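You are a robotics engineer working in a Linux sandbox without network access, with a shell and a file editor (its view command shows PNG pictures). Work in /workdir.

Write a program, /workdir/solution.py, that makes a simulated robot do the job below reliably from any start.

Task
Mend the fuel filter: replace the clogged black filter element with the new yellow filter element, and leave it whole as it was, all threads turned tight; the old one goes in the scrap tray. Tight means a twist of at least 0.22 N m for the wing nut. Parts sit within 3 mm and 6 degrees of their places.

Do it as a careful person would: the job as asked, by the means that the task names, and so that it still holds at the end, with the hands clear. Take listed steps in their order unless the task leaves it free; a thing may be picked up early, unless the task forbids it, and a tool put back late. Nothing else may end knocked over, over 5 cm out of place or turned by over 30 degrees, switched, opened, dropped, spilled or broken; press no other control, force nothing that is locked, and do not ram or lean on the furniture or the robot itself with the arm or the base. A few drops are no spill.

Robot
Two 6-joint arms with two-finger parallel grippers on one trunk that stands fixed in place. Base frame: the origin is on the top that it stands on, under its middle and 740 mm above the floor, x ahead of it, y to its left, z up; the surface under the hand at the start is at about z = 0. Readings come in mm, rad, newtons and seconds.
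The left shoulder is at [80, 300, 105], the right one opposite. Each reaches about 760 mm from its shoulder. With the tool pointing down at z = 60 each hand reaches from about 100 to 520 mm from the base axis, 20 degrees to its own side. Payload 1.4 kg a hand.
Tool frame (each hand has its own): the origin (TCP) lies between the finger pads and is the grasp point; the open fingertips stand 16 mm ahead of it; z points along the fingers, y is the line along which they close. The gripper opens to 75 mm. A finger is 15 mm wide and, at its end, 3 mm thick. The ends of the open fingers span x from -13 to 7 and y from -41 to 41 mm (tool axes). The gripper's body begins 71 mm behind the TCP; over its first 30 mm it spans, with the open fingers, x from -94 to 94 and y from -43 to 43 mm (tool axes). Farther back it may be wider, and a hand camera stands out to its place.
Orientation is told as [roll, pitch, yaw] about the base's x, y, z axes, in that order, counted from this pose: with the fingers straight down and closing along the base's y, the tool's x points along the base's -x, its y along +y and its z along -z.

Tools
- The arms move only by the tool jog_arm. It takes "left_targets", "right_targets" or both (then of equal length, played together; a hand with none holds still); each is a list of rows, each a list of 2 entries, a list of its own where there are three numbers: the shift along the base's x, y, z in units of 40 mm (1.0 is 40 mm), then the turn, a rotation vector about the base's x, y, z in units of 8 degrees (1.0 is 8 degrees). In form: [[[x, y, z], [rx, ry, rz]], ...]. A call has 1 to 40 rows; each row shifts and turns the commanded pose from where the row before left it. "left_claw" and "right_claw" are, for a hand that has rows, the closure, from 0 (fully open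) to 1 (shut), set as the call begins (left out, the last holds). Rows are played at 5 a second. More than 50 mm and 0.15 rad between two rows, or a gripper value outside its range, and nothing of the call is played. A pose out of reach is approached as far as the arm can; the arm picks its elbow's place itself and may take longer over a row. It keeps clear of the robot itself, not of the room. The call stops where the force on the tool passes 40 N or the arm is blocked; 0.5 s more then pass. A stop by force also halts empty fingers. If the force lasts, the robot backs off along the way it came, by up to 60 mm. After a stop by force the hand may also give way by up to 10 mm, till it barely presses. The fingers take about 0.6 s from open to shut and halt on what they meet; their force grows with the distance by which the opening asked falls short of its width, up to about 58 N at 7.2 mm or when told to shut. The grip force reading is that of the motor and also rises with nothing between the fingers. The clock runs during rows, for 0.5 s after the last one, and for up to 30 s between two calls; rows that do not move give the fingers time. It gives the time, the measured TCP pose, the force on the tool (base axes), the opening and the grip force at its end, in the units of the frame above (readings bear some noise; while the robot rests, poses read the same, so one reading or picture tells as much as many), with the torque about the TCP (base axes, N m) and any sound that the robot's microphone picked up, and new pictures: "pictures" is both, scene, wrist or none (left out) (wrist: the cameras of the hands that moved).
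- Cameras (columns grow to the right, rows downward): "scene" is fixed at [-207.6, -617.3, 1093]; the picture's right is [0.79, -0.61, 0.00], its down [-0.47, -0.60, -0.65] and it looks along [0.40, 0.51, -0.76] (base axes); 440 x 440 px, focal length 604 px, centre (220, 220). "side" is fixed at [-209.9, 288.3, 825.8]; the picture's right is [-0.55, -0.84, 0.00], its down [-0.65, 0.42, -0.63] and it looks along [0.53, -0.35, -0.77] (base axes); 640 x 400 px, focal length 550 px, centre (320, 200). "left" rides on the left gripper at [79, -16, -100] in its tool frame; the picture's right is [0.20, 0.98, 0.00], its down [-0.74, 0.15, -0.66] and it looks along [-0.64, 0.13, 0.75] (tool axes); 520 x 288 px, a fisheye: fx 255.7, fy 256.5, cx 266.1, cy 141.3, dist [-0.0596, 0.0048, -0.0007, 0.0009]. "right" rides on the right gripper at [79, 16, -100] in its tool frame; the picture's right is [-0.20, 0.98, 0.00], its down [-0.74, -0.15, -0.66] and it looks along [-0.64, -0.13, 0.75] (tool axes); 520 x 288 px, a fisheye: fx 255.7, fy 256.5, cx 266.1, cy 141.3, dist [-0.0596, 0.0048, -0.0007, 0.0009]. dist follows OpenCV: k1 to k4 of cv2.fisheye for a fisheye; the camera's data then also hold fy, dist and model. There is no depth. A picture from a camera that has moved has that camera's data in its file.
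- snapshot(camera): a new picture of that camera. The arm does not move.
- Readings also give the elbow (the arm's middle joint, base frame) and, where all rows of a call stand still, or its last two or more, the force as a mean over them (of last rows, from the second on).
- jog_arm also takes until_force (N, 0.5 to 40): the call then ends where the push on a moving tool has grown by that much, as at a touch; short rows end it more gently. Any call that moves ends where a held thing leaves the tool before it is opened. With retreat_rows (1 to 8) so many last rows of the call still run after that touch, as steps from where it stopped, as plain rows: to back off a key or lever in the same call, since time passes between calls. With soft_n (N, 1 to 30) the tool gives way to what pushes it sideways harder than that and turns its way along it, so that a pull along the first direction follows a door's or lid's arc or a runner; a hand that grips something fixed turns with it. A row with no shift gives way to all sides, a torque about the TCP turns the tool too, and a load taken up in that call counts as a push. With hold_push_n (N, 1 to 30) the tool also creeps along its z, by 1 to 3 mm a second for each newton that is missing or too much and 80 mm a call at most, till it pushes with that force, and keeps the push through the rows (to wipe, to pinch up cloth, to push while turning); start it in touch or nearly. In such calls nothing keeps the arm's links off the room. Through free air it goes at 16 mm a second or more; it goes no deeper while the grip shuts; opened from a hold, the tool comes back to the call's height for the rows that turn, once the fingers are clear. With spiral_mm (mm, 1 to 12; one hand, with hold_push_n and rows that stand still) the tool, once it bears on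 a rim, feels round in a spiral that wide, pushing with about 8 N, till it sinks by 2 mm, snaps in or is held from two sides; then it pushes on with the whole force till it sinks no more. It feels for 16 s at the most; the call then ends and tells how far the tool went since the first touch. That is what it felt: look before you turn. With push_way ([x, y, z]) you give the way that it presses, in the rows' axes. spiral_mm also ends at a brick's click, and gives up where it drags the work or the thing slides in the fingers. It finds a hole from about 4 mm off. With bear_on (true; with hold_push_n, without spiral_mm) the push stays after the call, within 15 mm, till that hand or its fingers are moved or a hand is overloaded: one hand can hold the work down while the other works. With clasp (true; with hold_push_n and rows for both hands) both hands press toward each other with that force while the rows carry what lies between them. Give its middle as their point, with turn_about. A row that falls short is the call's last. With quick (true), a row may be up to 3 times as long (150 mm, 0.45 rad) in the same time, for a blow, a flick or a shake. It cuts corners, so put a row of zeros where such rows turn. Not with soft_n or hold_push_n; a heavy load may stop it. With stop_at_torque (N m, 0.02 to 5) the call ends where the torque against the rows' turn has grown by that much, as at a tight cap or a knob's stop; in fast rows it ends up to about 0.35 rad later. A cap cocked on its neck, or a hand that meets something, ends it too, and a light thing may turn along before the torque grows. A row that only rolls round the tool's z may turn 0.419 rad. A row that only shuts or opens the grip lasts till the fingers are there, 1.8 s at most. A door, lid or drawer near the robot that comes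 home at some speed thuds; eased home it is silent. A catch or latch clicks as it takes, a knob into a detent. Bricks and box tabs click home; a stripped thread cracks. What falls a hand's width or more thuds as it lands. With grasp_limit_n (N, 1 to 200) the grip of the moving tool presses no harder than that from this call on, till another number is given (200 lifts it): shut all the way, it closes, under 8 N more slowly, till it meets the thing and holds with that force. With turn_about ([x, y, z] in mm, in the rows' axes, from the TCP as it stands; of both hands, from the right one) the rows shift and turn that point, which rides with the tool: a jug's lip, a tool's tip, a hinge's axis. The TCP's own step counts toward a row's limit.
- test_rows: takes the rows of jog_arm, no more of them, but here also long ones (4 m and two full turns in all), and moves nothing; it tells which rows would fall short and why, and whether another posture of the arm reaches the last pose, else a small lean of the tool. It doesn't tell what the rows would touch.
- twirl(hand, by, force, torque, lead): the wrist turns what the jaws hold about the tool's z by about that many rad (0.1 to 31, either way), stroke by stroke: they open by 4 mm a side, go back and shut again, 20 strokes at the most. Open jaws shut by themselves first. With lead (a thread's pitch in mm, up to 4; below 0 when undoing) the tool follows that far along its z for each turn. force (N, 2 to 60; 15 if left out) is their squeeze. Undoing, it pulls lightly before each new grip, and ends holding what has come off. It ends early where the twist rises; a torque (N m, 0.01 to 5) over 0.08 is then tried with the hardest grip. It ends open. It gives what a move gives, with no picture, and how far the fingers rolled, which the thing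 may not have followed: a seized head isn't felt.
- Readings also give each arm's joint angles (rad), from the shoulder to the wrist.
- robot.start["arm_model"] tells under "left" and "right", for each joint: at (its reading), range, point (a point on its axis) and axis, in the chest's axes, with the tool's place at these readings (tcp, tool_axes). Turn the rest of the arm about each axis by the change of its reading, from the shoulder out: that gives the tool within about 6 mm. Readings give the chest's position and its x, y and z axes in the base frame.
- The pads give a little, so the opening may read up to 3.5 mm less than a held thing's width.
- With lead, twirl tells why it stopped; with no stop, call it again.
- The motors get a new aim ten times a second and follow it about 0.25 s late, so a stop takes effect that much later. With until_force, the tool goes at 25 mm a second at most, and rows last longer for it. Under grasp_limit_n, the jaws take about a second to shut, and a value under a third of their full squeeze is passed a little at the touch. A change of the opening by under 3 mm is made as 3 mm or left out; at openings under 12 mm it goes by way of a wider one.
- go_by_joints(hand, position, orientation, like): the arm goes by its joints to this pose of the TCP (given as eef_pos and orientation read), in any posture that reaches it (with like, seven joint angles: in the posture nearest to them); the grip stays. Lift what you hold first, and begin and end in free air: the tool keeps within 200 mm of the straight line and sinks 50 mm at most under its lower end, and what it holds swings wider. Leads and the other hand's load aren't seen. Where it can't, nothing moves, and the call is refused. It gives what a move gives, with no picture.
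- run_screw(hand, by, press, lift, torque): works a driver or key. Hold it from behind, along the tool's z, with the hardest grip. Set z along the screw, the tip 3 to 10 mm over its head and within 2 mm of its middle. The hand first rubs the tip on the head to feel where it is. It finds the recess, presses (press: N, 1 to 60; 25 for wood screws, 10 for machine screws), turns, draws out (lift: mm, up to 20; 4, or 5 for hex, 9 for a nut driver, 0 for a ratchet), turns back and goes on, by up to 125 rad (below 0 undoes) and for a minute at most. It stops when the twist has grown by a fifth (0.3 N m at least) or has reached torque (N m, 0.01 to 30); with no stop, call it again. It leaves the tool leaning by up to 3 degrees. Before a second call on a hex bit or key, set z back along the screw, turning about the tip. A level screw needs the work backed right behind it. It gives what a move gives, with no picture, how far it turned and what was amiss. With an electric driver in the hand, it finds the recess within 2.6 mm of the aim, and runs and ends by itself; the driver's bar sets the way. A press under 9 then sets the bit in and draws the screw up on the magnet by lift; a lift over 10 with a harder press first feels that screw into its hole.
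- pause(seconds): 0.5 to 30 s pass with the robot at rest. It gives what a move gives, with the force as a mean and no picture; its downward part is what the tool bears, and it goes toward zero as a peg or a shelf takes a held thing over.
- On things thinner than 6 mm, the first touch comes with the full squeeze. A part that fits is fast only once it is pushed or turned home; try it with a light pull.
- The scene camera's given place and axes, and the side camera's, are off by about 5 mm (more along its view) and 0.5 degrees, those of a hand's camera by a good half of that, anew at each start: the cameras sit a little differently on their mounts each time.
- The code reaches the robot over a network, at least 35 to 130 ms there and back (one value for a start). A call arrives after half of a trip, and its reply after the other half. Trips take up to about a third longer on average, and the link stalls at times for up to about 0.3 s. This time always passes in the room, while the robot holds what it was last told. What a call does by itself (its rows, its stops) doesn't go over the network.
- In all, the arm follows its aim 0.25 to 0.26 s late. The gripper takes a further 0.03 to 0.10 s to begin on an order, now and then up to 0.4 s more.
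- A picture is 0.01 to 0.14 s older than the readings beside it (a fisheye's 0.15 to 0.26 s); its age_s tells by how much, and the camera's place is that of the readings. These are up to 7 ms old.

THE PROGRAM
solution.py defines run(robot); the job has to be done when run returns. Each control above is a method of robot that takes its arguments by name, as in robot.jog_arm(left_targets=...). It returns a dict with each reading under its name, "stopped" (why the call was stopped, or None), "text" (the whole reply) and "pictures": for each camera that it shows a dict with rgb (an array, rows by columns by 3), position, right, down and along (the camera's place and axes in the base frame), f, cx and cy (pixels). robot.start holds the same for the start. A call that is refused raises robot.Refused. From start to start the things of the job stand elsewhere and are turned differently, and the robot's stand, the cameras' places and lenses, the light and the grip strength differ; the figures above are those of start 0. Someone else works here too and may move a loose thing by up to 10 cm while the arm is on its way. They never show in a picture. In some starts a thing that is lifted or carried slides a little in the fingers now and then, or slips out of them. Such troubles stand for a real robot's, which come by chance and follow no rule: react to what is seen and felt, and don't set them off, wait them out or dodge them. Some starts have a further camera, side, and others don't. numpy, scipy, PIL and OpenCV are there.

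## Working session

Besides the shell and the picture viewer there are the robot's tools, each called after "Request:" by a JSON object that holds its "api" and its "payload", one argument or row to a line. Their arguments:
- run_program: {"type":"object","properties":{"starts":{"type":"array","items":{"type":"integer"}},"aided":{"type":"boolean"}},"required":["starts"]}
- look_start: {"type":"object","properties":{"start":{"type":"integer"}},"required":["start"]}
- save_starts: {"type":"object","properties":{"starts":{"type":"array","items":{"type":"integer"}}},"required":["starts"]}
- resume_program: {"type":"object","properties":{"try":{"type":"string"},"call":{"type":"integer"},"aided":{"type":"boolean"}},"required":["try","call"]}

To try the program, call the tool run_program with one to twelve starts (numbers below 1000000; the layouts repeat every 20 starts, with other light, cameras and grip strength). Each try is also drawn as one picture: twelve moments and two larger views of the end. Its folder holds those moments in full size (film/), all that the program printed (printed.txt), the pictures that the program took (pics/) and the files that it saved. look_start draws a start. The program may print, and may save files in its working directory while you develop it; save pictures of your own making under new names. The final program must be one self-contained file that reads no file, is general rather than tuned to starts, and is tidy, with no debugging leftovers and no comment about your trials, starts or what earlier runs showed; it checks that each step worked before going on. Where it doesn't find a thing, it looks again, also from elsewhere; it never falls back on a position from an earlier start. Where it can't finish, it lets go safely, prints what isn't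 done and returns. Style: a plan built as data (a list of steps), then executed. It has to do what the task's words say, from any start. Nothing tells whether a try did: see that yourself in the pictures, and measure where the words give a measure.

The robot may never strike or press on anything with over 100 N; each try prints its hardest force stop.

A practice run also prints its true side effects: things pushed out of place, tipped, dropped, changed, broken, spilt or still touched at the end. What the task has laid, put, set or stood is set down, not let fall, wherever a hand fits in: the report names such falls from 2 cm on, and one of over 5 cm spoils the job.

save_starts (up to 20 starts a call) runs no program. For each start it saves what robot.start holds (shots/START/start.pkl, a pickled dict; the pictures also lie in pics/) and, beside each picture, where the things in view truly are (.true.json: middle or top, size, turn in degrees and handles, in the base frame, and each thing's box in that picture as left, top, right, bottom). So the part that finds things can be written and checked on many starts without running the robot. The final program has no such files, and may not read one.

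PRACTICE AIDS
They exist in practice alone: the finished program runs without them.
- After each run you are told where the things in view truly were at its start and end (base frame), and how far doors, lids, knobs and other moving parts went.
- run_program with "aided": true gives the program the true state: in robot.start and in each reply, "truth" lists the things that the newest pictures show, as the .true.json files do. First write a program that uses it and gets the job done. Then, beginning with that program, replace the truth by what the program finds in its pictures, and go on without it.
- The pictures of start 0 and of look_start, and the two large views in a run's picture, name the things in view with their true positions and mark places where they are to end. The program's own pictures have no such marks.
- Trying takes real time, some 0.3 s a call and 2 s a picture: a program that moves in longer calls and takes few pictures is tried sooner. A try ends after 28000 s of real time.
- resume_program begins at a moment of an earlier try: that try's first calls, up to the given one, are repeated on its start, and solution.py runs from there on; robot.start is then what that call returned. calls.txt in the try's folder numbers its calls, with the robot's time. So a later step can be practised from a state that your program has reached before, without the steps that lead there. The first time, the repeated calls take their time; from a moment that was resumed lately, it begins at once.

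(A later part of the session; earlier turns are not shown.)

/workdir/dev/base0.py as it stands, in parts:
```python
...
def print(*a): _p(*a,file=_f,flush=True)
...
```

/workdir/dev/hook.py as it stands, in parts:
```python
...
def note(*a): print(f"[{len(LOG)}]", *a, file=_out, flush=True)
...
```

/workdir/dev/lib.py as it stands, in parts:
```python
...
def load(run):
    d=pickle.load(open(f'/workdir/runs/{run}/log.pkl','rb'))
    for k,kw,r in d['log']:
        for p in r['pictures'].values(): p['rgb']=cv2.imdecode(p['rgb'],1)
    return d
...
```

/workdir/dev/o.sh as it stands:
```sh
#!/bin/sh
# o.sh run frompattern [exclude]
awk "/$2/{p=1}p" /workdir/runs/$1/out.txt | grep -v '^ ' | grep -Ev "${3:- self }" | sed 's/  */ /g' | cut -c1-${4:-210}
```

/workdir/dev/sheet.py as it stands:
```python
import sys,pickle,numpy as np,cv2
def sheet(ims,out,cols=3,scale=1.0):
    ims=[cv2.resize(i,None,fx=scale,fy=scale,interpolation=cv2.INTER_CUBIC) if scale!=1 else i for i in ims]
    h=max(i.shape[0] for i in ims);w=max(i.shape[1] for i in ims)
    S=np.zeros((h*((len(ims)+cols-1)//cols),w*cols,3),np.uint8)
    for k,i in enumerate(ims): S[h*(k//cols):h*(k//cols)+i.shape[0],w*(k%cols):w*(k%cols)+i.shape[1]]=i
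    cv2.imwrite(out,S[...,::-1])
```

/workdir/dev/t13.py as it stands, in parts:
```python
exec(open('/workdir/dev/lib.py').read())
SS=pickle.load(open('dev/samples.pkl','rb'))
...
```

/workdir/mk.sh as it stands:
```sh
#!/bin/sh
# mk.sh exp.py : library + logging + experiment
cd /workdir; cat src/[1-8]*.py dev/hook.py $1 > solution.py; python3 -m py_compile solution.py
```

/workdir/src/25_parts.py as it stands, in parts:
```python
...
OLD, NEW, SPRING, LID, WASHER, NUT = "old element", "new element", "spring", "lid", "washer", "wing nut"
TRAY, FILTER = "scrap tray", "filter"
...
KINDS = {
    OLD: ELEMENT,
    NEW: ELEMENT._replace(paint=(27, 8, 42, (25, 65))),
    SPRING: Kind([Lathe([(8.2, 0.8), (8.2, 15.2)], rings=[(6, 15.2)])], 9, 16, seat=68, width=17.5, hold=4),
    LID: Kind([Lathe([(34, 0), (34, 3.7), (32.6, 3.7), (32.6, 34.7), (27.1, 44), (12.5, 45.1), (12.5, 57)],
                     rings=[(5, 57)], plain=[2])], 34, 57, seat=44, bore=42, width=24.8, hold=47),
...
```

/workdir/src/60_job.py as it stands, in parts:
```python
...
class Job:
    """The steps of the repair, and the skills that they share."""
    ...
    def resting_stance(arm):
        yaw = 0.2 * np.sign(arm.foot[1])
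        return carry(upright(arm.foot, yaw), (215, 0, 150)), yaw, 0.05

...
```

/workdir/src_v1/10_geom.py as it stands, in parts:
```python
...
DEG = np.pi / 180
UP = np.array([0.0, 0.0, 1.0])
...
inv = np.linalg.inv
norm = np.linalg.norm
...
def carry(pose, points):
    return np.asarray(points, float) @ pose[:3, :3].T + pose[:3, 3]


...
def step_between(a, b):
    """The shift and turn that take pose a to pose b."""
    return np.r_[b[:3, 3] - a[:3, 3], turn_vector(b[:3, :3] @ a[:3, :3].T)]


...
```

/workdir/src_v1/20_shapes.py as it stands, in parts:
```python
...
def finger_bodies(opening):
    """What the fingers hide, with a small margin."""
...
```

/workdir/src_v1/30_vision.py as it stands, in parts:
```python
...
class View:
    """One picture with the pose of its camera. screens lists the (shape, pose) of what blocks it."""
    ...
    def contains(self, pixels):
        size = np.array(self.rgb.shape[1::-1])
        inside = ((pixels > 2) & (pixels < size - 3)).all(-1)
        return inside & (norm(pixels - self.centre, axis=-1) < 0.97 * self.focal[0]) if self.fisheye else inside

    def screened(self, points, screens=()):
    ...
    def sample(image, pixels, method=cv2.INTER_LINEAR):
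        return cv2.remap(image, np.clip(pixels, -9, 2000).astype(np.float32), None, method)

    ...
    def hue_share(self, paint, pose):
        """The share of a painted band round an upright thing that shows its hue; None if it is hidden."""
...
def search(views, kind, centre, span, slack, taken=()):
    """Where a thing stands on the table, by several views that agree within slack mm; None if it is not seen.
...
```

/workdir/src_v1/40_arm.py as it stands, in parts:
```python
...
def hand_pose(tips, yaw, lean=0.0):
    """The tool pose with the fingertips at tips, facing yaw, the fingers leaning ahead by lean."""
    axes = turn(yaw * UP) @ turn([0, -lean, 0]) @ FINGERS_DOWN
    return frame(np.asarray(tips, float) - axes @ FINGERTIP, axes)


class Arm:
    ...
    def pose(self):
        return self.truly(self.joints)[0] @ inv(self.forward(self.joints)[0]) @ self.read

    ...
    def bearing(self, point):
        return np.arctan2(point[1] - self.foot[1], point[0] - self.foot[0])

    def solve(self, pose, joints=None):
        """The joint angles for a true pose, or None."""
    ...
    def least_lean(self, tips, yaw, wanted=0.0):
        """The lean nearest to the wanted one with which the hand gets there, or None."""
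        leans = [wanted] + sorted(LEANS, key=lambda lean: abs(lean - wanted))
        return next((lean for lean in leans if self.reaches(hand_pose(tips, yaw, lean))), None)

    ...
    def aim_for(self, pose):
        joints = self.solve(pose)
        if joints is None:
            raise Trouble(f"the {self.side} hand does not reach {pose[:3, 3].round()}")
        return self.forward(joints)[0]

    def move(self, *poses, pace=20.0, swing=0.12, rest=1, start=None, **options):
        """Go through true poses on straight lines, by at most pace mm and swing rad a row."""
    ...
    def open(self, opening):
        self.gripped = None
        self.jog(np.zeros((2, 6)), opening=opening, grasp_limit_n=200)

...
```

Request:
{"api": "run_program", "payload": {
  "starts": [25,26,30,35,36,17,18,19,22,27,29,32],
  "aided": true
}}

```text
start 25: the program ran to its end; ended at 561 s after 243 calls; force stops 0; side effects: none; picture: runs/016_start25/film.png
truly, at the start (base frame, mm): yellow filter element middle [145.0, 44.0, 25.0], turned -151.0 degrees; filter lid middle [290.0, 14.0, 73.0], turned -89.0 degrees; nylon sealing washer middle [290.0, 14.0, 105.0], turned -89.0 degrees; wing nut middle [290.0, 14.0, 120.0], turned -89.0 degrees; scrap top [229.0, -117.0, 4.0], turned -98.0 degrees; pump barrel middle [371.0, -252.0, 36.0], turned -89.0 degrees; delivery valve middle [372.0, -308.0, 23.0], turned -89.0 degrees; pump barrel middle [326.0, -253.0, 36.0], turned -89.0 degrees; copper washer middle [373.0, -360.0, 21.0], turned -89.0 degrees; delivery valve middle [327.0, -309.0, 23.0], turned -89.0 degrees; copper washer middle [328.0, -361.0, 21.0], turned -89.0 degrees; parts board middle [305.0, -331.0, 22.0], turned -89.0 degrees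; pump barrel middle [281.0, -253.0, 36.0], turned -89.0 degrees; delivery valve middle [282.0, -309.0, 23.0], turned -89.0 degrees; valve spring middle [373.0, -410.0, 22.0], turned -89.0 degrees; copper washer middle [283.0, -361.0, 21.0], turned -89.0 degrees
truly, at the end (base frame, mm): yellow filter element middle [77.0, 106.0, 25.0], turned -152.0 degrees; element spring middle [168.0, 163.0, 8.0], turned -32.0 degrees; filter lid middle [259.0, 221.0, 29.0], turned -59.0 degrees; nylon sealing washer middle [215.0, 118.0, 4.0], turned -87.0 degrees; wing nut middle [290.0, 130.0, 10.0], turned -38.0 degrees; clogged black filter element middle [227.0, -116.0, 29.0], turned -106.0 degrees; scrap top [229.0, -117.0, 4.0], turned -98.0 degrees; copper washer middle [283.0, -361.0, 21.0], turned -89.0 degrees; delivery valve middle [282.0, -309.0, 23.0], turned -89.0 degrees; copper washer middle [238.0, -362.0, 21.0], turned -89.0 degrees; pump barrel middle [281.0, -253.0, 36.0], turned -89.0 degrees; delivery valve middle [237.0, -310.0, 23.0], turned -89.0 degrees; pump barrel middle [236.0, -254.0, 36.0], turned -89.0 degrees; copper washer middle [328.0, -361.0, 21.0], turned -89.0 degrees; delivery valve middle [327.0, -309.0, 23.0], turned -89.0 degrees; parts board middle [305.0, -331.0, 22.0], turned -89.0 degrees
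the wing nut is not to be seen on the stud
something is in the way of the left hand
the left hand finds no way to [77. 97. 69.]
the left hand finds no way to [77. 97. 69.]

start 26: the program ran to its end; ended at 1120 s after 472 calls; force stops 0; side effects: none; picture: runs/016_start26/film.png
truly, at the start (base frame, mm): yellow filter element middle [124.0, 116.0, 25.0], turned -52.0 degrees; filter lid middle [244.0, 32.0, 73.0], turned -84.0 degrees; nylon sealing washer middle [244.0, 32.0, 105.0], turned -84.0 degrees; wing nut middle [244.0, 32.0, 120.0], turned -84.0 degrees; scrap top [268.0, -111.0, 4.0], turned -90.0 degrees; delivery valve middle [357.0, -281.0, 23.0], turned -84.0 degrees; copper washer middle [363.0, -332.0, 21.0], turned -84.0 degrees; pump barrel middle [351.0, -225.0, 36.0], turned -84.0 degrees; delivery valve middle [312.0, -286.0, 23.0], turned -84.0 degrees; copper washer middle [318.0, -337.0, 21.0], turned -84.0 degrees; valve spring middle [369.0, -382.0, 22.0], turned -84.0 degrees; pump barrel middle [306.0, -230.0, 36.0], turned -84.0 degrees; parts board middle [293.0, -310.0, 22.0], turned -84.0 degrees; valve spring middle [324.0, -387.0, 22.0], turned -84.0 degrees; delivery valve middle [268.0, -291.0, 23.0], turned -84.0 degrees; copper washer middle [274.0, -342.0, 21.0], turned -84.0 degrees
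truly, at the end (base frame, mm): yellow filter element middle [244.0, 31.0, 43.0], turned -37.0 degrees; filter lid middle [244.0, 32.0, 73.0], turned -84.0 degrees; nylon sealing washer middle [244.0, 32.0, 105.0], turned -86.0 degrees; wing nut middle [244.0, 32.0, 120.0], turned -59.0 degrees; clogged black filter element middle [267.0, -110.0, 29.0], turned -102.0 degrees; scrap top [268.0, -111.0, 4.0], turned -90.0 degrees; copper washer middle [274.0, -342.0, 21.0], turned -84.0 degrees; copper washer middle [229.0, -347.0, 21.0], turned -84.0 degrees; copper washer middle [318.0, -337.0, 21.0], turned -84.0 degrees; valve spring middle [279.0, -392.0, 22.0], turned -84.0 degrees; delivery valve middle [268.0, -291.0, 23.0], turned -84.0 degrees; valve spring middle [234.0, -397.0, 22.0], turned -84.0 degrees; delivery valve middle [223.0, -296.0, 23.0], turned -84.0 degrees; valve spring middle [324.0, -387.0, 22.0], turned -84.0 degrees; delivery valve middle [312.0, -286.0, 23.0], turned -84.0 degrees; parts board middle [293.0, -310.0, 22.0], turned -84.0 degrees

start 30: the program ran to its end; ended at 1096 s after 467 calls; force stops 0; side effects: none; picture: runs/016_start30/film.png
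truly, at the start (base frame, mm): yellow filter element middle [272.0, 119.0, 25.0], turned 54.0 degrees; filter lid middle [217.0, 25.0, 73.0], turned -90.0 degrees; nylon sealing washer middle [217.0, 26.0, 105.0], turned -90.0 degrees; wing nut middle [217.0, 25.0, 120.0], turned -90.0 degrees; scrap top [240.0, -116.0, 4.0], turned -86.0 degrees; pump barrel middle [292.0, -242.0, 36.0], turned -90.0 degrees; delivery valve middle [292.0, -298.0, 23.0], turned -90.0 degrees; copper washer middle [292.0, -350.0, 21.0], turned -90.0 degrees; valve spring middle [291.0, -400.0, 22.0], turned -90.0 degrees; pump barrel middle [247.0, -242.0, 36.0], turned -90.0 degrees; delivery valve middle [247.0, -298.0, 23.0], turned -90.0 degrees; copper washer middle [247.0, -350.0, 21.0], turned -90.0 degrees; parts board middle [224.0, -320.0, 22.0], turned -90.0 degrees; valve spring middle [246.0, -400.0, 22.0], turned -90.0 degrees; pump barrel middle [202.0, -241.0, 36.0], turned -90.0 degrees; delivery valve middle [202.0, -297.0, 23.0], turned -90.0 degrees
truly, at the end (base frame, mm): yellow filter element middle [217.0, 27.0, 43.0], turned 34.0 degrees; filter lid middle [216.0, 26.0, 73.0], turned -57.0 degrees; nylon sealing washer middle [216.0, 25.0, 105.0], turned -89.0 degrees; wing nut middle [217.0, 26.0, 120.0], turned -82.0 degrees; clogged black filter element middle [240.0, -114.0, 29.0], turned -109.0 degrees; scrap top [240.0, -116.0, 4.0], turned -86.0 degrees; copper washer middle [247.0, -350.0, 21.0], turned -90.0 degrees; copper washer middle [292.0, -350.0, 21.0], turned -90.0 degrees; delivery valve middle [247.0, -298.0, 23.0], turned -90.0 degrees; valve spring middle [246.0, -400.0, 22.0], turned -90.0 degrees; delivery valve middle [292.0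, -298.0, 23.0], turned -90.0 degrees; valve spring middle [291.0, -400.0, 22.0], turned -90.0 degrees; copper washer middle [202.0, -349.0, 21.0], turned -90.0 degrees; pump barrel middle [247.0, -242.0, 36.0], turned -90.0 degrees; parts board middle [224.0, -320.0, 22.0], turned -90.0 degrees; pump barrel middle [292.0, -242.0, 36.0], turned -90.0 degrees

start 35: the program ran to its end; ended at 571 s after 246 calls; force stops 0; side effects: none; picture: runs/016_start35/film.png
truly, at the start (base frame, mm): yellow filter element middle [121.0, 46.0, 25.0], turned 86.0 degrees; filter lid middle [258.0, -14.0, 73.0], turned -92.0 degrees; nylon sealing washer middle [258.0, -14.0, 105.0], turned -92.0 degrees; wing nut middle [258.0, -14.0, 120.0], turned -92.0 degrees; scrap top [296.0, -150.0, 4.0], turned -85.0 degrees; pump barrel middle [327.0, -284.0, 36.0], turned -92.0 degrees; delivery valve middle [325.0, -340.0, 23.0], turned -92.0 degrees; pump barrel middle [282.0, -282.0, 36.0], turned -92.0 degrees; copper washer middle [323.0, -392.0, 21.0], turned -92.0 degrees; delivery valve middle [280.0, -338.0, 23.0], turned -92.0 degrees; pump barrel middle [237.0, -281.0, 36.0], turned -92.0 degrees; copper washer middle [278.0, -390.0, 21.0], turned -92.0 degrees; parts board middle [257.0, -359.0, 22.0], turned -92.0 degrees; valve spring middle [322.0, -442.0, 22.0], turned -92.0 degrees; delivery valve middle [235.0, -337.0, 23.0], turned -92.0 degrees; scrap tray middle [296.0, -150.0, 15.0], turned -85.0 degrees
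truly, at the end (base frame, mm): yellow filter element middle [103.0, 138.0, 25.0], turned 86.0 degrees; element spring middle [156.0, -46.0, 8.0], turned -109.0 degrees; filter lid middle [251.0, 182.0, 29.0], turned -65.0 degrees; nylon sealing washer middle [252.0, 88.0, 4.0], turned -53.0 degrees; wing nut middle [194.0, 103.0, 10.0], turned -107.0 degrees; clogged black filter element middle [293.0, -150.0, 29.0], turned -115.0 degrees; scrap top [296.0, -150.0, 4.0], turned -85.0 degrees; scrap tray middle [296.0, -150.0, 15.0], turned -85.0 degrees; pump barrel middle [192.0, -279.0, 36.0], turned -92.0 degrees; pump barrel middle [237.0, -281.0, 36.0], turned -92.0 degrees; pump barrel middle [282.0, -282.0, 36.0], turned -92.0 degrees; delivery valve middle [190.0, -335.0, 23.0], turned -92.0 degrees; pump barrel middle [327.0, -284.0, 36.0], turned -92.0 degrees; delivery valve middle [235.0, -337.0, 23.0], turned -92.0 degrees; parts board middle [257.0, -359.0, 22.0], turned -92.0 degrees; delivery valve middle [280.0, -338.0, 23.0], turned -92.0 degrees
the right hand finds no way to [ 66. -21. 145.]
the right hand finds no way to [ 66. -21. 145.]
the right hand finds no way to [ 66. -21. 145.]

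start 36: the program ran to its end; ended at 1102 s after 467 calls; force stops 0; side effects: none; picture: runs/016_start36/film.png
truly, at the start (base frame, mm): yellow filter element middle [150.0, 137.0, 25.0], turned -51.0 degrees; filter lid middle [222.0, 33.0, 73.0], turned -93.0 degrees; nylon sealing washer middle [222.0, 33.0, 105.0], turned -93.0 degrees; wing nut middle [222.0, 33.0, 120.0], turned -93.0 degrees; scrap top [164.0, -117.0, 4.0], turned -90.0 degrees; pump barrel middle [287.0, -238.0, 36.0], turned -93.0 degrees; delivery valve middle [284.0, -294.0, 23.0], turned -93.0 degrees; copper washer middle [282.0, -346.0, 21.0], turned -93.0 degrees; valve spring middle [279.0, -395.0, 22.0], turned -93.0 degrees; pump barrel middle [242.0, -236.0, 36.0], turned -93.0 degrees; delivery valve middle [239.0, -292.0, 23.0], turned -93.0 degrees; copper washer middle [237.0, -343.0, 21.0], turned -93.0 degrees; parts board middle [216.0, -312.0, 22.0], turned -93.0 degrees; valve spring middle [234.0, -393.0, 22.0], turned -93.0 degrees; pump barrel middle [197.0, -233.0, 36.0], turned -93.0 degrees; delivery valve middle [194.0, -289.0, 23.0], turned -93.0 degrees
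truly, at the end (base frame, mm): filter lid middle [222.0, 33.0, 73.0], turned -93.0 degrees; nylon sealing washer middle [221.0, 33.0, 105.0], turned -94.0 degrees; wing nut middle [222.0, 33.0, 120.0], turned -63.0 degrees; clogged black filter element middle [166.0, -116.0, 29.0], turned -110.0 degrees; scrap top [164.0, -117.0, 4.0], turned -90.0 degrees; copper washer middle [282.0, -346.0, 21.0], turned -93.0 degrees; copper washer middle [237.0, -343.0, 21.0], turned -93.0 degrees; valve spring middle [279.0, -395.0, 22.0], turned -93.0 degrees; valve spring middle [234.0, -393.0, 22.0], turned -93.0 degrees; delivery valve middle [284.0, -294.0, 23.0], turned -93.0 degrees; delivery valve middle [239.0, -292.0, 23.0], turned -93.0 degrees; copper washer middle [192.0, -341.0, 21.0], turned -93.0 degrees; valve spring middle [189.0, -391.0, 22.0], turned -93.0 degrees; pump barrel middle [287.0, -238.0, 36.0], turned -93.0 degrees; parts board middle [216.0, -312.0, 22.0], turned -93.0 degrees; pump barrel middle [242.0, -236.0, 36.0], turned -93.0 degrees

start 17: the program ran to its end; ended at 1116 s after 480 calls; force stops 0; side effects: none; picture: runs/016_start17/film.png
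truly, at the start (base frame, mm): yellow filter element middle [241.0, 148.0, 25.0], turned -25.0 degrees; filter lid middle [243.0, -22.0, 73.0], turned -96.0 degrees; nylon sealing washer middle [243.0, -22.0, 105.0], turned -96.0 degrees; wing nut middle [243.0, -22.0, 120.0], turned -96.0 degrees; scrap top [240.0, -164.0, 4.0], turned -95.0 degrees; pump barrel middle [293.0, -295.0, 36.0], turned -96.0 degrees; delivery valve middle [287.0, -351.0, 23.0], turned -96.0 degrees; pump barrel middle [248.0, -291.0, 36.0], turned -96.0 degrees; copper washer middle [282.0, -403.0, 21.0], turned -96.0 degrees; delivery valve middle [242.0, -346.0, 23.0], turned -96.0 degrees; pump barrel middle [203.0, -286.0, 36.0], turned -96.0 degrees; copper washer middle [237.0, -398.0, 21.0], turned -96.0 degrees; parts board middle [217.0, -366.0, 22.0], turned -96.0 degrees; valve spring middle [276.0, -452.0, 22.0], turned -96.0 degrees; delivery valve middle [197.0, -342.0, 23.0], turned -96.0 degrees; scrap tray middle [240.0, -164.0, 15.0], turned -95.0 degrees
truly, at the end (base frame, mm): yellow filter element middle [242.0, -21.0, 43.0], turned -46.0 degrees; element spring middle [242.0, -21.0, 76.0], turned -95.0 degrees; filter lid middle [242.0, -22.0, 73.0], turned -96.0 degrees; nylon sealing washer middle [243.0, -22.0, 105.0], turned -92.0 degrees; wing nut middle [243.0, -22.0, 120.0], turned 54.0 degrees; clogged black filter element middle [239.0, -162.0, 29.0], turned -115.0 degrees; scrap top [240.0, -164.0, 4.0], turned -95.0 degrees; pump barrel middle [293.0, -295.0, 36.0], turned -96.0 degrees; pump barrel middle [248.0, -291.0, 36.0], turned -96.0 degrees; delivery valve middle [287.0, -351.0, 23.0], turned -96.0 degrees; delivery valve middle [242.0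, -346.0, 23.0], turned -96.0 degrees; pump barrel middle [203.0, -286.0, 36.0], turned -96.0 degrees; copper washer middle [282.0, -403.0, 21.0], turned -96.0 degrees; copper washer middle [237.0, -398.0, 21.0], turned -96.0 degrees; parts board middle [217.0, -366.0, 22.0], turned -96.0 degrees; delivery valve middle [197.0, -342.0, 23.0], turned -96.0 degrees

start 18: the program ran to its end; ended at 1091 s after 479 calls; force stops 1, the hardest at 40 N; side effects: none; picture: runs/016_start18/film.png
truly, at the start (base frame, mm): yellow filter element middle [251.0, 165.0, 25.0], turned 50.0 degrees; filter lid middle [267.0, 12.0, 73.0], turned -92.0 degrees; nylon sealing washer middle [267.0, 12.0, 105.0], turned -92.0 degrees; wing nut middle [267.0, 12.0, 120.0], turned -92.0 degrees; scrap top [294.0, -143.0, 4.0], turned -95.0 degrees; pump barrel middle [334.0, -258.0, 36.0], turned -92.0 degrees; delivery valve middle [332.0, -314.0, 23.0], turned -92.0 degrees; copper washer middle [330.0, -366.0, 21.0], turned -92.0 degrees; pump barrel middle [289.0, -256.0, 36.0], turned -92.0 degrees; delivery valve middle [287.0, -312.0, 23.0], turned -92.0 degrees; copper washer middle [285.0, -364.0, 21.0], turned -92.0 degrees; valve spring middle [328.0, -416.0, 22.0], turned -92.0 degrees; parts board middle [264.0, -333.0, 22.0], turned -92.0 degrees; pump barrel middle [244.0, -254.0, 36.0], turned -92.0 degrees; delivery valve middle [242.0, -310.0, 23.0], turned -92.0 degrees; valve spring middle [283.0, -414.0, 22.0], turned -92.0 degrees
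truly, at the end (base frame, mm): filter lid middle [267.0, 11.0, 73.0], turned -92.0 degrees; nylon sealing washer middle [267.0, 12.0, 105.0], turned -93.0 degrees; wing nut middle [267.0, 12.0, 120.0], turned -79.0 degrees; clogged black filter element middle [292.0, -142.0, 29.0], turned -114.0 degrees; scrap top [294.0, -143.0, 4.0], turned -95.0 degrees; copper washer middle [285.0, -364.0, 21.0], turned -92.0 degrees; copper washer middle [240.0, -362.0, 21.0], turned -92.0 degrees; delivery valve middle [287.0, -312.0, 23.0], turned -92.0 degrees; delivery valve middle [242.0, -310.0, 23.0], turned -92.0 degrees; parts board middle [264.0, -333.0, 22.0], turned -92.0 degrees; pump barrel middle [289.0, -256.0, 36.0], turned -92.0 degrees; pump barrel middle [244.0, -254.0, 36.0], turned -92.0 degrees; copper washer middle [330.0, -366.0, 21.0], turned -92.0 degrees; valve spring middle [283.0, -414.0, 22.0], turned -92.0 degrees; valve spring middle [238.0, -412.0, 22.0], turned -92.0 degrees; copper washer middle [195.0, -361.0, 21.0], turned -92.0 degrees

start 19: the program ran to its end; ended at 749 s after 321 calls; force stops 0; side effects: none; picture: runs/016_start19/film.png
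truly, at the start (base frame, mm): yellow filter element middle [136.0, 3.0, 25.0], turned -12.0 degrees; filter lid middle [246.0, 48.0, 73.0], turned -85.0 degrees; nylon sealing washer middle [246.0, 48.0, 105.0], turned -85.0 degrees; wing nut middle [246.0, 48.0, 120.0], turned -85.0 degrees; scrap top [237.0, -116.0, 4.0], turned -82.0 degrees; copper washer middle [359.0, -318.0, 21.0], turned -85.0 degrees; delivery valve middle [354.0, -266.0, 23.0], turned -85.0 degrees; valve spring middle [363.0, -368.0, 22.0], turned -85.0 degrees; pump barrel middle [348.0, -210.0, 36.0], turned -85.0 degrees; copper washer middle [314.0, -322.0, 21.0], turned -85.0 degrees; delivery valve middle [309.0, -271.0, 23.0], turned -85.0 degrees; valve spring middle [319.0, -372.0, 22.0], turned -85.0 degrees; pump barrel middle [303.0, -215.0, 36.0], turned -85.0 degrees; parts board middle [289.0, -295.0, 22.0], turned -85.0 degrees; copper washer middle [269.0, -327.0, 21.0], turned -85.0 degrees; delivery valve middle [264.0, -275.0, 23.0], turned -85.0 degrees
truly, at the end (base frame, mm): yellow filter element middle [246.0, 47.0, 43.0], turned 10.0 degrees; filter lid middle [245.0, 48.0, 73.0], turned -142.0 degrees; nylon sealing washer middle [69.0, 144.0, 4.0], turned -65.0 degrees; wing nut middle [250.0, 166.0, 10.0], turned -37.0 degrees; clogged black filter element middle [237.0, -117.0, 29.0], turned -101.0 degrees; scrap top [237.0, -116.0, 4.0], turned -82.0 degrees; scrap tray middle [237.0, -116.0, 15.0], turned -82.0 degrees; fuel filter leaflet middle [498.0, 177.0, 133.0], turned -74.0 degrees; pump barrel middle [214.0, -223.0, 36.0], turned -85.0 degrees; pump barrel middle [259.0, -219.0, 36.0], turned -85.0 degrees; pump barrel middle [303.0,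 -215.0, 36.0], turned -85.0 degrees; pump barrel middle [348.0, -210.0, 36.0], turned -85.0 degrees; delivery valve middle [219.0, -279.0, 23.0], turned -85.0 degrees; delivery valve middle [264.0, -275.0, 23.0], turned -85.0 degrees; parts board middle [289.0, -295.0, 22.0], turned -85.0 degrees; delivery valve middle [309.0, -271.0, 23.0], turned -85.0 degrees
the right hand finds no way to [ 75.  30. 145.]
the right hand finds no way to [ 75.  30. 145.]
the right hand finds no way to [ 75.  30. 145.]

start 22: the program ran to its end; ended at 1150 s after 478 calls; force stops 0; side effects: none; picture: runs/016_start22/film.png
truly, at the start (base frame, mm): yellow filter element middle [165.0, 116.0, 25.0], turned 23.0 degrees; filter lid middle [248.0, -26.0, 73.0], turned -86.0 degrees; nylon sealing washer middle [248.0, -26.0, 105.0], turned -86.0 degrees; wing nut middle [248.0, -26.0, 120.0], turned -86.0 degrees; scrap top [231.0, -180.0, 4.0], turned -74.0 degrees; pump barrel middle [345.0, -286.0, 36.0], turned -86.0 degrees; delivery valve middle [349.0, -342.0, 23.0], turned -86.0 degrees; pump barrel middle [300.0, -290.0, 36.0], turned -86.0 degrees; delivery valve middle [304.0, -345.0, 23.0], turned -86.0 degrees; copper washer middle [352.0, -394.0, 21.0], turned -86.0 degrees; pump barrel middle [255.0, -293.0, 36.0], turned -86.0 degrees; parts board middle [283.0, -369.0, 22.0], turned -86.0 degrees; copper washer middle [307.0, -397.0, 21.0], turned -86.0 degrees; delivery valve middle [259.0, -349.0, 23.0], turned -86.0 degrees; valve spring middle [356.0, -444.0, 22.0], turned -86.0 degrees; copper washer middle [263.0, -401.0, 21.0], turned -86.0 degrees
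truly, at the end (base frame, mm): yellow filter element middle [248.0, -27.0, 43.0], turned 3.0 degrees; filter lid middle [248.0, -25.0, 73.0], turned -87.0 degrees; nylon sealing washer middle [248.0, -25.0, 105.0], turned -147.0 degrees; wing nut middle [248.0, -26.0, 120.0], turned -125.0 degrees; clogged black filter element middle [228.0, -179.0, 29.0], turned -105.0 degrees; scrap top [231.0, -180.0, 4.0], turned -74.0 degrees; pump barrel middle [255.0, -293.0, 36.0], turned -86.0 degrees; pump barrel middle [300.0, -290.0, 36.0], turned -86.0 degrees; pump barrel middle [210.0, -296.0, 36.0], turned -86.0 degrees; delivery valve middle [259.0, -349.0, 23.0], turned -86.0 degrees; delivery valve middle [304.0, -345.0, 23.0], turned -86.0 degrees; delivery valve middle [214.0, -352.0, 23.0], turned -86.0 degrees; copper washer middle [263.0, -401.0, 21.0], turned -86.0 degrees; parts board middle [283.0, -369.0, 22.0], turned -86.0 degrees; copper washer middle [307.0, -397.0, 21.0], turned -86.0 degrees; copper washer middle [218.0, -404.0, 21.0], turned -86.0 degrees

start 27: the program ran to its end; ended at 104 s after 47 calls; force stops 0; side effects: none; picture: runs/016_start27/film.png
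truly, at the start (base frame, mm): yellow filter element middle [223.0, 350.0, 25.0], turned 173.0 degrees; filter lid middle [292.0, 132.0, 73.0], turned -95.0 degrees; nylon sealing washer middle [292.0, 132.0, 105.0], turned -95.0 degrees; wing nut middle [292.0, 132.0, 120.0], turned -95.0 degrees; scrap top [193.0, 5.0, 4.0], turned -125.0 degrees; valve spring middle [329.0, -298.0, 22.0], turned -95.0 degrees; copper washer middle [333.0, -248.0, 21.0], turned -95.0 degrees; valve spring middle [284.0, -294.0, 22.0], turned -95.0 degrees; delivery valve middle [338.0, -197.0, 23.0], turned -95.0 degrees; copper washer middle [289.0, -244.0, 21.0], turned -95.0 degrees; delivery valve middle [294.0, -192.0, 23.0], turned -95.0 degrees; pump barrel middle [344.0, -141.0, 36.0], turned -95.0 degrees; fuel filter leaflet middle [575.0, 220.0, 133.0], turned -105.0 degrees; valve spring middle [239.0, -290.0, 22.0], turned -95.0 degrees; copper washer middle [244.0, -240.0, 21.0], turned -95.0 degrees; parts board middle [269.0, -212.0, 22.0], turned -95.0 degrees
truly, at the end (base frame, mm): yellow filter element middle [223.0, 350.0, 25.0], turned 173.0 degrees; filter lid middle [292.0, 132.0, 73.0], turned -95.0 degrees; nylon sealing washer middle [292.0, 132.0, 105.0], turned -95.0 degrees; wing nut middle [292.0, 132.0, 120.0], turned -95.0 degrees; scrap top [193.0, 5.0, 4.0], turned -125.0 degrees; valve spring middle [284.0, -294.0, 22.0], turned -95.0 degrees; valve spring middle [239.0, -290.0, 22.0], turned -95.0 degrees; valve spring middle [329.0, -298.0, 22.0], turned -95.0 degrees; valve spring middle [194.0, -285.0, 22.0], turned -95.0 degrees; copper washer middle [289.0, -244.0, 21.0], turned -95.0 degrees; copper washer middle [244.0, -240.0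, 21.0], turned -95.0 degrees; valve holder middle [162.0, -393.0, 24.0], turned -95.0 degrees; copper washer middle [333.0, -248.0, 21.0], turned -95.0 degrees; copper washer middle [199.0, -236.0, 21.0], turned -95.0 degrees; delivery valve middle [294.0, -192.0, 23.0], turned -95.0 degrees; delivery valve middle [249.0, -188.0, 23.0], turned -95.0 degrees
the wing nut is not to be seen on the stud
the wing nut is not to be seen on the stud
the wing nut is not to be seen on the stud

start 29: the program ran to its end; ended at 875 s after 399 calls; force stops 0; side effects: none; picture: runs/016_start29/film.png
truly, at the start (base frame, mm): yellow filter element middle [125.0, 80.0, 25.0], turned -7.0 degrees; filter lid middle [263.0, 34.0, 73.0], turned -95.0 degrees; nylon sealing washer middle [263.0, 34.0, 105.0], turned -95.0 degrees; wing nut middle [263.0, 34.0, 120.0], turned -95.0 degrees; scrap top [153.0, -99.0, 4.0], turned -104.0 degrees; pump barrel middle [316.0, -239.0, 36.0], turned -95.0 degrees; delivery valve middle [311.0, -295.0, 23.0], turned -95.0 degrees; copper washer middle [306.0, -346.0, 21.0], turned -95.0 degrees; pump barrel middle [271.0, -235.0, 36.0], turned -95.0 degrees; delivery valve middle [266.0, -291.0, 23.0], turned -95.0 degrees; valve spring middle [301.0, -396.0, 22.0], turned -95.0 degrees; copper washer middle [261.0, -342.0, 21.0], turned -95.0 degrees; parts board middle [241.0, -310.0, 22.0], turned -95.0 degrees; valve spring middle [257.0, -392.0, 22.0], turned -95.0 degrees; pump barrel middle [226.0, -231.0, 36.0], turned -95.0 degrees; delivery valve middle [221.0, -287.0, 23.0], turned -95.0 degrees
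truly, at the end (base frame, mm): filter lid middle [262.0, 34.0, 73.0], turned -95.0 degrees; nylon sealing washer middle [262.0, 35.0, 105.0], turned -95.0 degrees; wing nut middle [263.0, 34.0, 127.0], turned -51.0 degrees; clogged black filter element middle [152.0, -96.0, 29.0], turned -120.0 degrees; scrap top [153.0, -99.0, 4.0], turned -104.0 degrees; copper washer middle [261.0, -342.0, 21.0], turned -95.0 degrees; copper washer middle [216.0, -338.0, 21.0], turned -95.0 degrees; valve spring middle [257.0, -392.0, 22.0], turned -95.0 degrees; copper washer middle [306.0, -346.0, 21.0], turned -95.0 degrees; delivery valve middle [266.0, -291.0, 23.0], turned -95.0 degrees; valve spring middle [212.0, -388.0, 22.0], turned -95.0 degrees; valve spring middle [301.0, -396.0, 22.0], turned -95.0 degrees; delivery valve middle [221.0, -287.0, 23.0], turned -95.0 degrees; parts board middle [241.0, -310.0, 22.0], turned -95.0 degrees; delivery valve middle [311.0, -295.0, 23.0], turned -95.0 degrees; pump barrel middle [271.0, -235.0, 36.0], turned -95.0 degrees
the wing nut is not to be seen on the stud
the wing nut is not to be seen on its seat
the wing nut is not to be seen on its seat
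the wing nut is not to be seen on its seat

start 32: the program ran to its end; ended at 1107 s after 475 calls; force stops 0; side effects: none; picture: runs/016_start32/film.png
truly, at the start (base frame, mm): yellow filter element middle [326.0, 47.0, 25.0], turned 29.0 degrees; filter lid middle [276.0, -72.0, 73.0], turned -85.0 degrees; nylon sealing washer middle [276.0, -72.0, 105.0], turned -85.0 degrees; wing nut middle [276.0, -72.0, 120.0], turned -85.0 degrees; scrap top [323.0, -223.0, 4.0], turned -98.0 degrees; pump barrel middle [375.0, -332.0, 36.0], turned -85.0 degrees; pump barrel middle [330.0, -335.0, 36.0], turned -85.0 degrees; delivery valve middle [380.0, -388.0, 23.0], turned -85.0 degrees; pump barrel middle [286.0, -339.0, 36.0], turned -85.0 degrees; delivery valve middle [335.0, -391.0, 23.0], turned -85.0 degrees; scrap tray middle [323.0, -223.0, 15.0], turned -98.0 degrees; parts board middle [314.0, -415.0, 22.0], turned -85.0 degrees; copper washer middle [384.0, -439.0, 21.0], turned -85.0 degrees; delivery valve middle [290.0, -395.0, 23.0], turned -85.0 degrees; pump barrel middle [241.0, -343.0, 36.0], turned -85.0 degrees; copper washer middle [339.0, -443.0, 21.0], turned -85.0 degrees
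truly, at the end (base frame, mm): yellow filter element middle [276.0, -73.0, 43.0], turned 53.0 degrees; filter lid middle [276.0, -72.0, 73.0], turned -86.0 degrees; nylon sealing washer middle [275.0, -72.0, 105.0], turned -114.0 degrees; wing nut middle [276.0, -72.0, 120.0], turned -131.0 degrees; clogged black filter element middle [323.0, -224.0, 29.0], turned -116.0 degrees; scrap top [323.0, -223.0, 4.0], turned -98.0 degrees; pump barrel middle [286.0, -339.0, 36.0], turned -85.0 degrees; pump barrel middle [241.0, -343.0, 36.0], turned -85.0 degrees; pump barrel middle [330.0, -335.0, 36.0], turned -85.0 degrees; delivery valve middle [290.0, -395.0, 23.0], turned -85.0 degrees; delivery valve middle [245.0, -399.0, 23.0], turned -85.0 degrees; pump barrel middle [375.0, -332.0, 36.0], turned -85.0 degrees; delivery valve middle [335.0, -391.0, 23.0], turned -85.0 degrees; parts board middle [314.0, -415.0, 22.0], turned -85.0 degrees; copper washer middle [294.0, -447.0, 21.0], turned -85.0 degrees; copper washer middle [250.0, -450.0, 21.0], turned -85.0 degrees
```

```bash
cd /workdir; for s in 25 27 29; do grep -m1 -B2 "TROUBLE the wing" runs/016_start$s/out.txt | sed 's/  */ /g' | cut -c1-150; done; echo; dev/o.sh 016_start25 "put the new" " self |cand" 150 | head -8; dev/o.sh 016_start35 "put the new" " self |cand" 150 | head -5;  dev/o.sh 016_start19 "put the washer" " self |cand" 150 | head -5; grep -B6 -A4 ">>.*force" runs/016_start18/out.txt | sed 's/  */ /g' | cut -c1-220; python3 - <<'E'
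exec(open('/workdir/dev/lib.py').read())
for s,n in((25,'yellow filter element'),(35,'yellow filter element'),(19,'nylon sealing washer')):
    d=load(f'016_start{s}');last=None
    for i,(k,kw,r) in enumerate(d['log']):
        if not r['pictures']: continue
        for t in r.get('truth',[]):
            if t['name']==n:
                if last is not None and norm(np.subtract(t['centre'],last[1]))>20 and t['centre'][2]<30 and last[1][2]<30: print(s,last,i,t['centre'])
                last=(i,t['centre'])
E
```

```text
[91] self [0.21 0.23 0.19 0.01 0.01 0.09] 0.57 365
[91] sight wing nut [ 0.12 0.02 0.19 0.02 0.06 -1.83] 0.00 141 z 113.46 yaw -144 err [0.1 0. 1. ] tilt 0/0
[91] TROUBLE the wing nut is not to be seen on the stud
[43] self [-0.2 0.18 -0.04 0.02 0.06 -0.05] 0.60 325
[43] sight wing nut [ 0.02 -0.06 -0.08 0.04 0.05 0.03] 0.00 147 z 109.12 yaw 84 err [ 0. -0.1 -0.4] tilt 0/0
[43] TROUBLE the wing nut is not to be seen on the stud
[51] self [-0.51 0.02 0.41 -0. 0.11 0.02] 0.60 429
[51] sight wing nut [ 0.07 -0.01 -0.04 -0.02 0.02 -0.84] 0.00 139 z 109.87 yaw -142 err [ 0.1 -0. 0.4] tilt 0/0
[51] TROUBLE the wing nut is not to be seen on the stud

[231] STEP put the new element on the stud
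[231] hold left 0.1 [0, 0]
[233] sight new element [ 3.29 -4.97 0.28 0.02 0.02 0. ] 0.00 218 z 0.28 yaw 0 err [ 72.6 -66.2 0.3] tilt 0/0
[239] locate new element err [ 0.4 -1.7 -0. ] tilt 0/0
[239] hold left 0.1 [0, 0]
[241] sight new element [-0.42 -2.52 1.31 -0.42 -0.04 0.03] 0.41 218 z 1.31 yaw 0 err [ 0. -4. 1.3] tilt 0/0
[242] >> ["left hand out of reach, approached as far as the arm can: row 3 (row 3: the arm would meet the robot's body; short by 7.0 mm and 0.0 rad)"]
[243] TROUBLE something is in the way of the left hand
[234] STEP put the new element on the stud
[234] hold right 0.15000000000000002 [0, 0]
[236] sight new element [-1.83 1.29 0.49 0.02 0.02 0. ] 0.00 218 z 0.49 yaw 0 err [ 16.2 -94.2 0.5] tilt 0/0
[238] TROUBLE the right hand finds no way to [ 66. -21. 145.]
[238] hold right 0.15000000000000002 [0, 0]
[308] STEP put the washer on the stud
[308] hold right 0.1 [0, 0]
[311] sight washer [-7.38 15.31 0.41 -0. -0. -0. ] 0.08 79 z 0.48 yaw -67 err [67.4 -3.9 0.5] tilt 0/0
[313] TROUBLE the right hand finds no way to [ 75. 30. 145.]
[313] hold right 0.1 [0, 0]
[429] sight wing nut [ 0. -0.04 -0.31 0. 0.07 2.13] 0.54 141 z 110.55 yaw -140 err [ 0. -0. 0.] tilt 0/0
[433] grip wing nut 16.7 51.3
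[435] stroke -182 of -182 [-0.13, -0.14, 0.0] [ 0.35 -0.06 0.46 -0.14 0.48 0.66] 16.7
[437] self [ 0.26 -0.04 0.23 -0.04 -0.03 0.02] 0.71 136
[437] sight wing nut [ 0.04 -0.13 -0.1 0.06 0.02 2.35] 0.54 144 z 109.82 yaw 40 err [ 0. -0.1 -0.7] tilt 0/0
[441] grip wing nut 16.7 51.2
[443] >> ['stops so far: 1, the hardest at 40 N', 'stopped in row 35 (left hand): the force on the tool passed its limit at 40 N (the readings are from after the stop); the commanded pose is now the measured one']
[443] stroke -177 of -183 [-0.11, -0.04, -0.04] [0. 0. 0. 0. 0. 0.] 16.7
[444] >> ['stops so far: 1, the hardest at 40 N']
[445] >> ['stops so far: 1, the hardest at 40 N']
[445] twist [-0.21, -0.21, -0.01] 41.6 16.7
25 (230, [145.0, 44.0, 25.0]) 232 [77.0, 106.0, 25.0]
35 (213, [121.0, 46.0, 25.0]) 216 [103.0, 138.0, 25.0]
19 (307, [143.0, 125.0, 4.0]) 310 [69.0, 144.0, 4.0]
```

```bash
cd /workdir && grep " grasp " runs/016*/out.txt | sed 's/\[/ /g; s/\]/ /g' | awk '$17>$10+0.05 && $18>1.8' | sed 's/  */ /g; s/runs.016_//; s/.out.txt//' | cut -c1-150; echo; grep -h " enter \| spiral" runs/016*/out.txt | awk '{printf "%s%s ", $2=="spiral"?"S":"", $3}'; echo; python3 - <<'E'
import re,glob,collections,numpy as np
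R=collections.defaultdict(list)
for f in glob.glob('/workdir/runs/016*/out.txt'):
    for l in open(f):
        m=re.search(r'sight (\D+) \[.*?\] ([\d.]+) (\d+) z (\S+)',l)
        if m and float(m[2])>0: R[m[1],float(m[4])>12].append(float(m[2]))
        m=re.search(r'self \[.*?\] ([\d.]+) (\d+)',l)
        if m: R['self',0].append(float(m[1]));R['selfcount',0].append(int(m[2]))
for k,v in sorted(R.items()): print(k,len(v),np.percentile(v,[0,5,50]).round(2))
E
cat > dev/t14.py <<'E'
exec(open('/workdir/dev/lib.py').read())
import collections
def hs(self,paint,pose):
    radius, low, high, hues = paint
    eye = carry(inv(pose), self.pose[:3, 3])
    a, z = np.meshgrid(np.arctan2(eye[1], eye[0]) + np.linspace(-1, 1, 15), np.linspace(low, high, 5))
    points = carry(pose, np.c_[radius * np.cos(a.ravel()), radius * np.sin(a.ravel()), z.ravel()])
    pixels = self.pixels(points)
    seen = self.contains(pixels) & ~self.screened(points)
    if seen.mean() < 0.3: return None
    h,s,v = cv2.cvtColor(self.sample(self.rgb, pixels[seen, None]), cv2.COLOR_RGB2HSV).T
    return np.median((h+60)%360-60),np.percentile(s,70),self.hue_share(paint,pose)
R=collections.defaultdict(list)
for run in sorted(glob.glob('runs/01[56]*')):
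    d=load(run[5:]);done=set()
    for f in d['fits']:
        n={'base':FILTER,OLD:NEW}.get(f['name'],f['name'])
        if n not in (FILTER,NEW,NUT,TRAY) or f['score']<.45 or f['call'] is None or (n,f['call']//3) in done: continue
        if n==NEW and 60<f['call']<228 or n in(FILTER,NUT) and f['call']>70: continue
        done.add((n,f['call']//3))
        r=d['log'][f['call']][2];side=list(r['pictures'])[0]
        v=View(r['pictures'][side],f['cam'],[(finger_bodies(r[side+'_gripper_width']),f['hand'])] if f['fish'] else [])
        x=hs(v,KINDS[n].paint,f['pose'])
        if x: R[n,f['fish']].append(x)
for k,v in sorted(R.items()): print(k,len(v),*np.percentile(v,[0,3,10,50,97,100],axis=0).T)
E
python3 dev/t14.py
```

```text
-7.22 -6.24 -4.72 -6.41 -4.99 -6.29 -4.74 -5.85 -5.80 -5.51 -6.58 -6.37 -6.58 -7.36 -6.60 -6.00 -5.79 -4.37 -5.89 -6.02 -6.68 -5.61 -5.63 -4.92 -6.17 -6.17 -5.97 -5.19 -4.96 -4.81 -5.45 -6.45 -5.76 -4.80 -5.48 -7.08 -5.69 -6.77 -6.17 -4.64 -7.03 -5.43 -5.67 -7.27 -4.75 
('lid', False) 29 [0.41 0.42 0.51]
('lid', True) 9 [0.42 0.43 0.53]
('new element', False) 19 [0.41 0.44 0.49]
('new element', True) 9 [0.49 0.5  0.58]
('old element', False) 11 [0.46 0.47 0.54]
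('scrap tray', False) 11 [0.45 0.5  0.6 ]
('self', 0) 679 [0.37 0.44 0.56]
('selfcount', 0) 679 [ 71.  116.9 290. ]
('spring', False) 29 [0.27 0.3  0.39]
('spring', True) 9 [0.45 0.45 0.54]
('washer', False) 30 [0.08 0.11 0.46]
('washer', True) 8 [0.41 0.42 0.51]
('wing nut', False) 27 [0.37 0.43 0.48]
('wing nut', True) 250 [0.35 0.4  0.51]
('filter', False) 11 [10.73 10.83 11.05 11.39 13.76 13.87] [0.62 0.62 0.64 0.69 0.76 0.77] [0.47 0.52 0.64 0.73 0.9  0.91]
('filter', True) 182 [ 7.02  9.22  9.93 14.65 30.3  40.52] [0.28 0.43 0.49 0.6  0.75 0.83] [0.   0.   0.07 0.51 0.8  0.88]
('new element', False) 19 [30.52 34.21 38.66 42.88 50.41 52.56] [0.58 0.62 0.67 0.76 0.87 0.88] [0.4  0.44 0.49 0.8  0.95 0.97]
('new element', True) 195 [27.23 33.27 37.07 40.74 48.47 94.25] [0.29 0.39 0.57 0.76 0.9  0.92] [0.   0.09 0.46 0.8  0.96 1.  ]
('scrap tray', False) 7 [ 34.36  38.98  49.77  75.01 193.38 202.73] [0.06 0.06 0.06 0.07 0.12 0.13] [1. 1. 1. 1. 1. 1.]
('scrap tray', True) 98 [ 33.65  35.5   39.12  54.22 191.05 218.69] [0.   0.   0.03 0.07 0.19 0.21] [1. 1. 1. 1. 1. 1.]
('wing nut', True) 59 [38.81 39.24 40.77 43.16 51.13 53.19] [0.49 0.49 0.51 0.57 0.63 0.66] [0.07 0.24 0.4  0.88 1.   1.  ]
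```

```bash
cd /workdir && cat > dev/e6.py <<'E'
def main(robot):
    job=Job(robot)
    for arm in job.arms: arm.move(hand_pose(*job.resting_stance(arm)))
    shown=0
    for arm in job.arms:
      for tw in (0,.7,1.4,-.7):
        note(arm.side,'twist',tw)
        for x in (140,110,80,50,20):
            line=''
            for y in range(240,-61,-30):
                p=np.array([x,y,10.]);yaw=arm.bearing(p)+tw*np.sign(arm.foot[1])
                lean=arm.least_lean(p,yaw,.1)
                if lean is None or arm.solve(hand_pose(p+100*UP,yaw,lean)) is None: line+=' -';continue
                a=arm.aim_for(hand_pose(p+100*UP,yaw,lean));b=arm.aim_for(hand_pose(p,yaw,lean))
                rows=[[(s[:3]/40).tolist(),(s[3:]/(8*DEG)).tolist()] for s in (step_between(arm.aim,a),step_between(a,b))]
                r=robot.r.test_rows(**{arm.side+'_targets':rows})
                t=r['text']
                if shown<2 or ('body' in t and shown<5): note({k:v for k,v in r.items() if k!='truth'});shown+=1
                line+=' B' if 'row 2' in t and 'body' in t else ' ?' if 'row 2' in t else ' 1' if 'row 1' in t else ' .'
            note('%4d'%x,line)
E
./mk.sh dev/e6.py
```

```text
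(no output)
```

Request:
{"api": "run_program", "payload": {
  "starts": [25],
  "aided": true
}}

```text
start 25: the program ran to its end; ended at 37 s after 367 calls; force stops 0; side effects: none; picture: runs/017_start25/film.png
truly, at the start (base frame, mm): yellow filter element middle [145.0, 44.0, 25.0], turned -151.0 degrees; filter lid middle [290.0, 14.0, 73.0], turned -89.0 degrees; nylon sealing washer middle [290.0, 14.0, 105.0], turned -89.0 degrees; wing nut middle [290.0, 14.0, 120.0], turned -89.0 degrees; scrap top [229.0, -117.0, 4.0], turned -98.0 degrees; pump barrel middle [371.0, -252.0, 36.0], turned -89.0 degrees; delivery valve middle [372.0, -308.0, 23.0], turned -89.0 degrees; pump barrel middle [326.0, -253.0, 36.0], turned -89.0 degrees; copper washer middle [373.0, -360.0, 21.0], turned -89.0 degrees; delivery valve middle [327.0, -309.0, 23.0], turned -89.0 degrees; copper washer middle [328.0, -361.0, 21.0], turned -89.0 degrees; parts board middle [305.0, -331.0, 22.0], turned -89.0 degrees; pump barrel middle [281.0, -253.0, 36.0], turned -89.0 degrees; delivery valve middle [282.0, -309.0, 23.0], turned -89.0 degrees; valve spring middle [373.0, -410.0, 22.0], turned -89.0 degrees; copper washer middle [283.0, -361.0, 21.0], turned -89.0 degrees
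truly, at the end (base frame, mm): yellow filter element middle [145.0, 44.0, 25.0], turned -151.0 degrees; filter lid middle [290.0, 14.0, 73.0], turned -89.0 degrees; nylon sealing washer middle [290.0, 14.0, 105.0], turned -89.0 degrees; wing nut middle [290.0, 14.0, 120.0], turned -89.0 degrees; scrap top [229.0, -117.0, 4.0], turned -98.0 degrees; copper washer middle [283.0, -361.0, 21.0], turned -89.0 degrees; copper washer middle [238.0, -362.0, 21.0], turned -89.0 degrees; delivery valve middle [282.0, -309.0, 23.0], turned -89.0 degrees; copper washer middle [328.0, -361.0, 21.0], turned -89.0 degrees; delivery valve middle [237.0, -310.0, 23.0], turned -89.0 degrees; pump barrel middle [281.0, -253.0, 36.0], turned -89.0 degrees; valve spring middle [283.0, -411.0, 22.0], turned -89.0 degrees; delivery valve middle [327.0, -309.0, 23.0], turned -89.0 degrees; parts board middle [305.0, -331.0, 22.0], turned -89.0 degrees; pump barrel middle [236.0, -254.0, 36.0], turned -89.0 degrees; valve spring middle [238.0, -412.0, 22.0], turned -89.0 degrees
```

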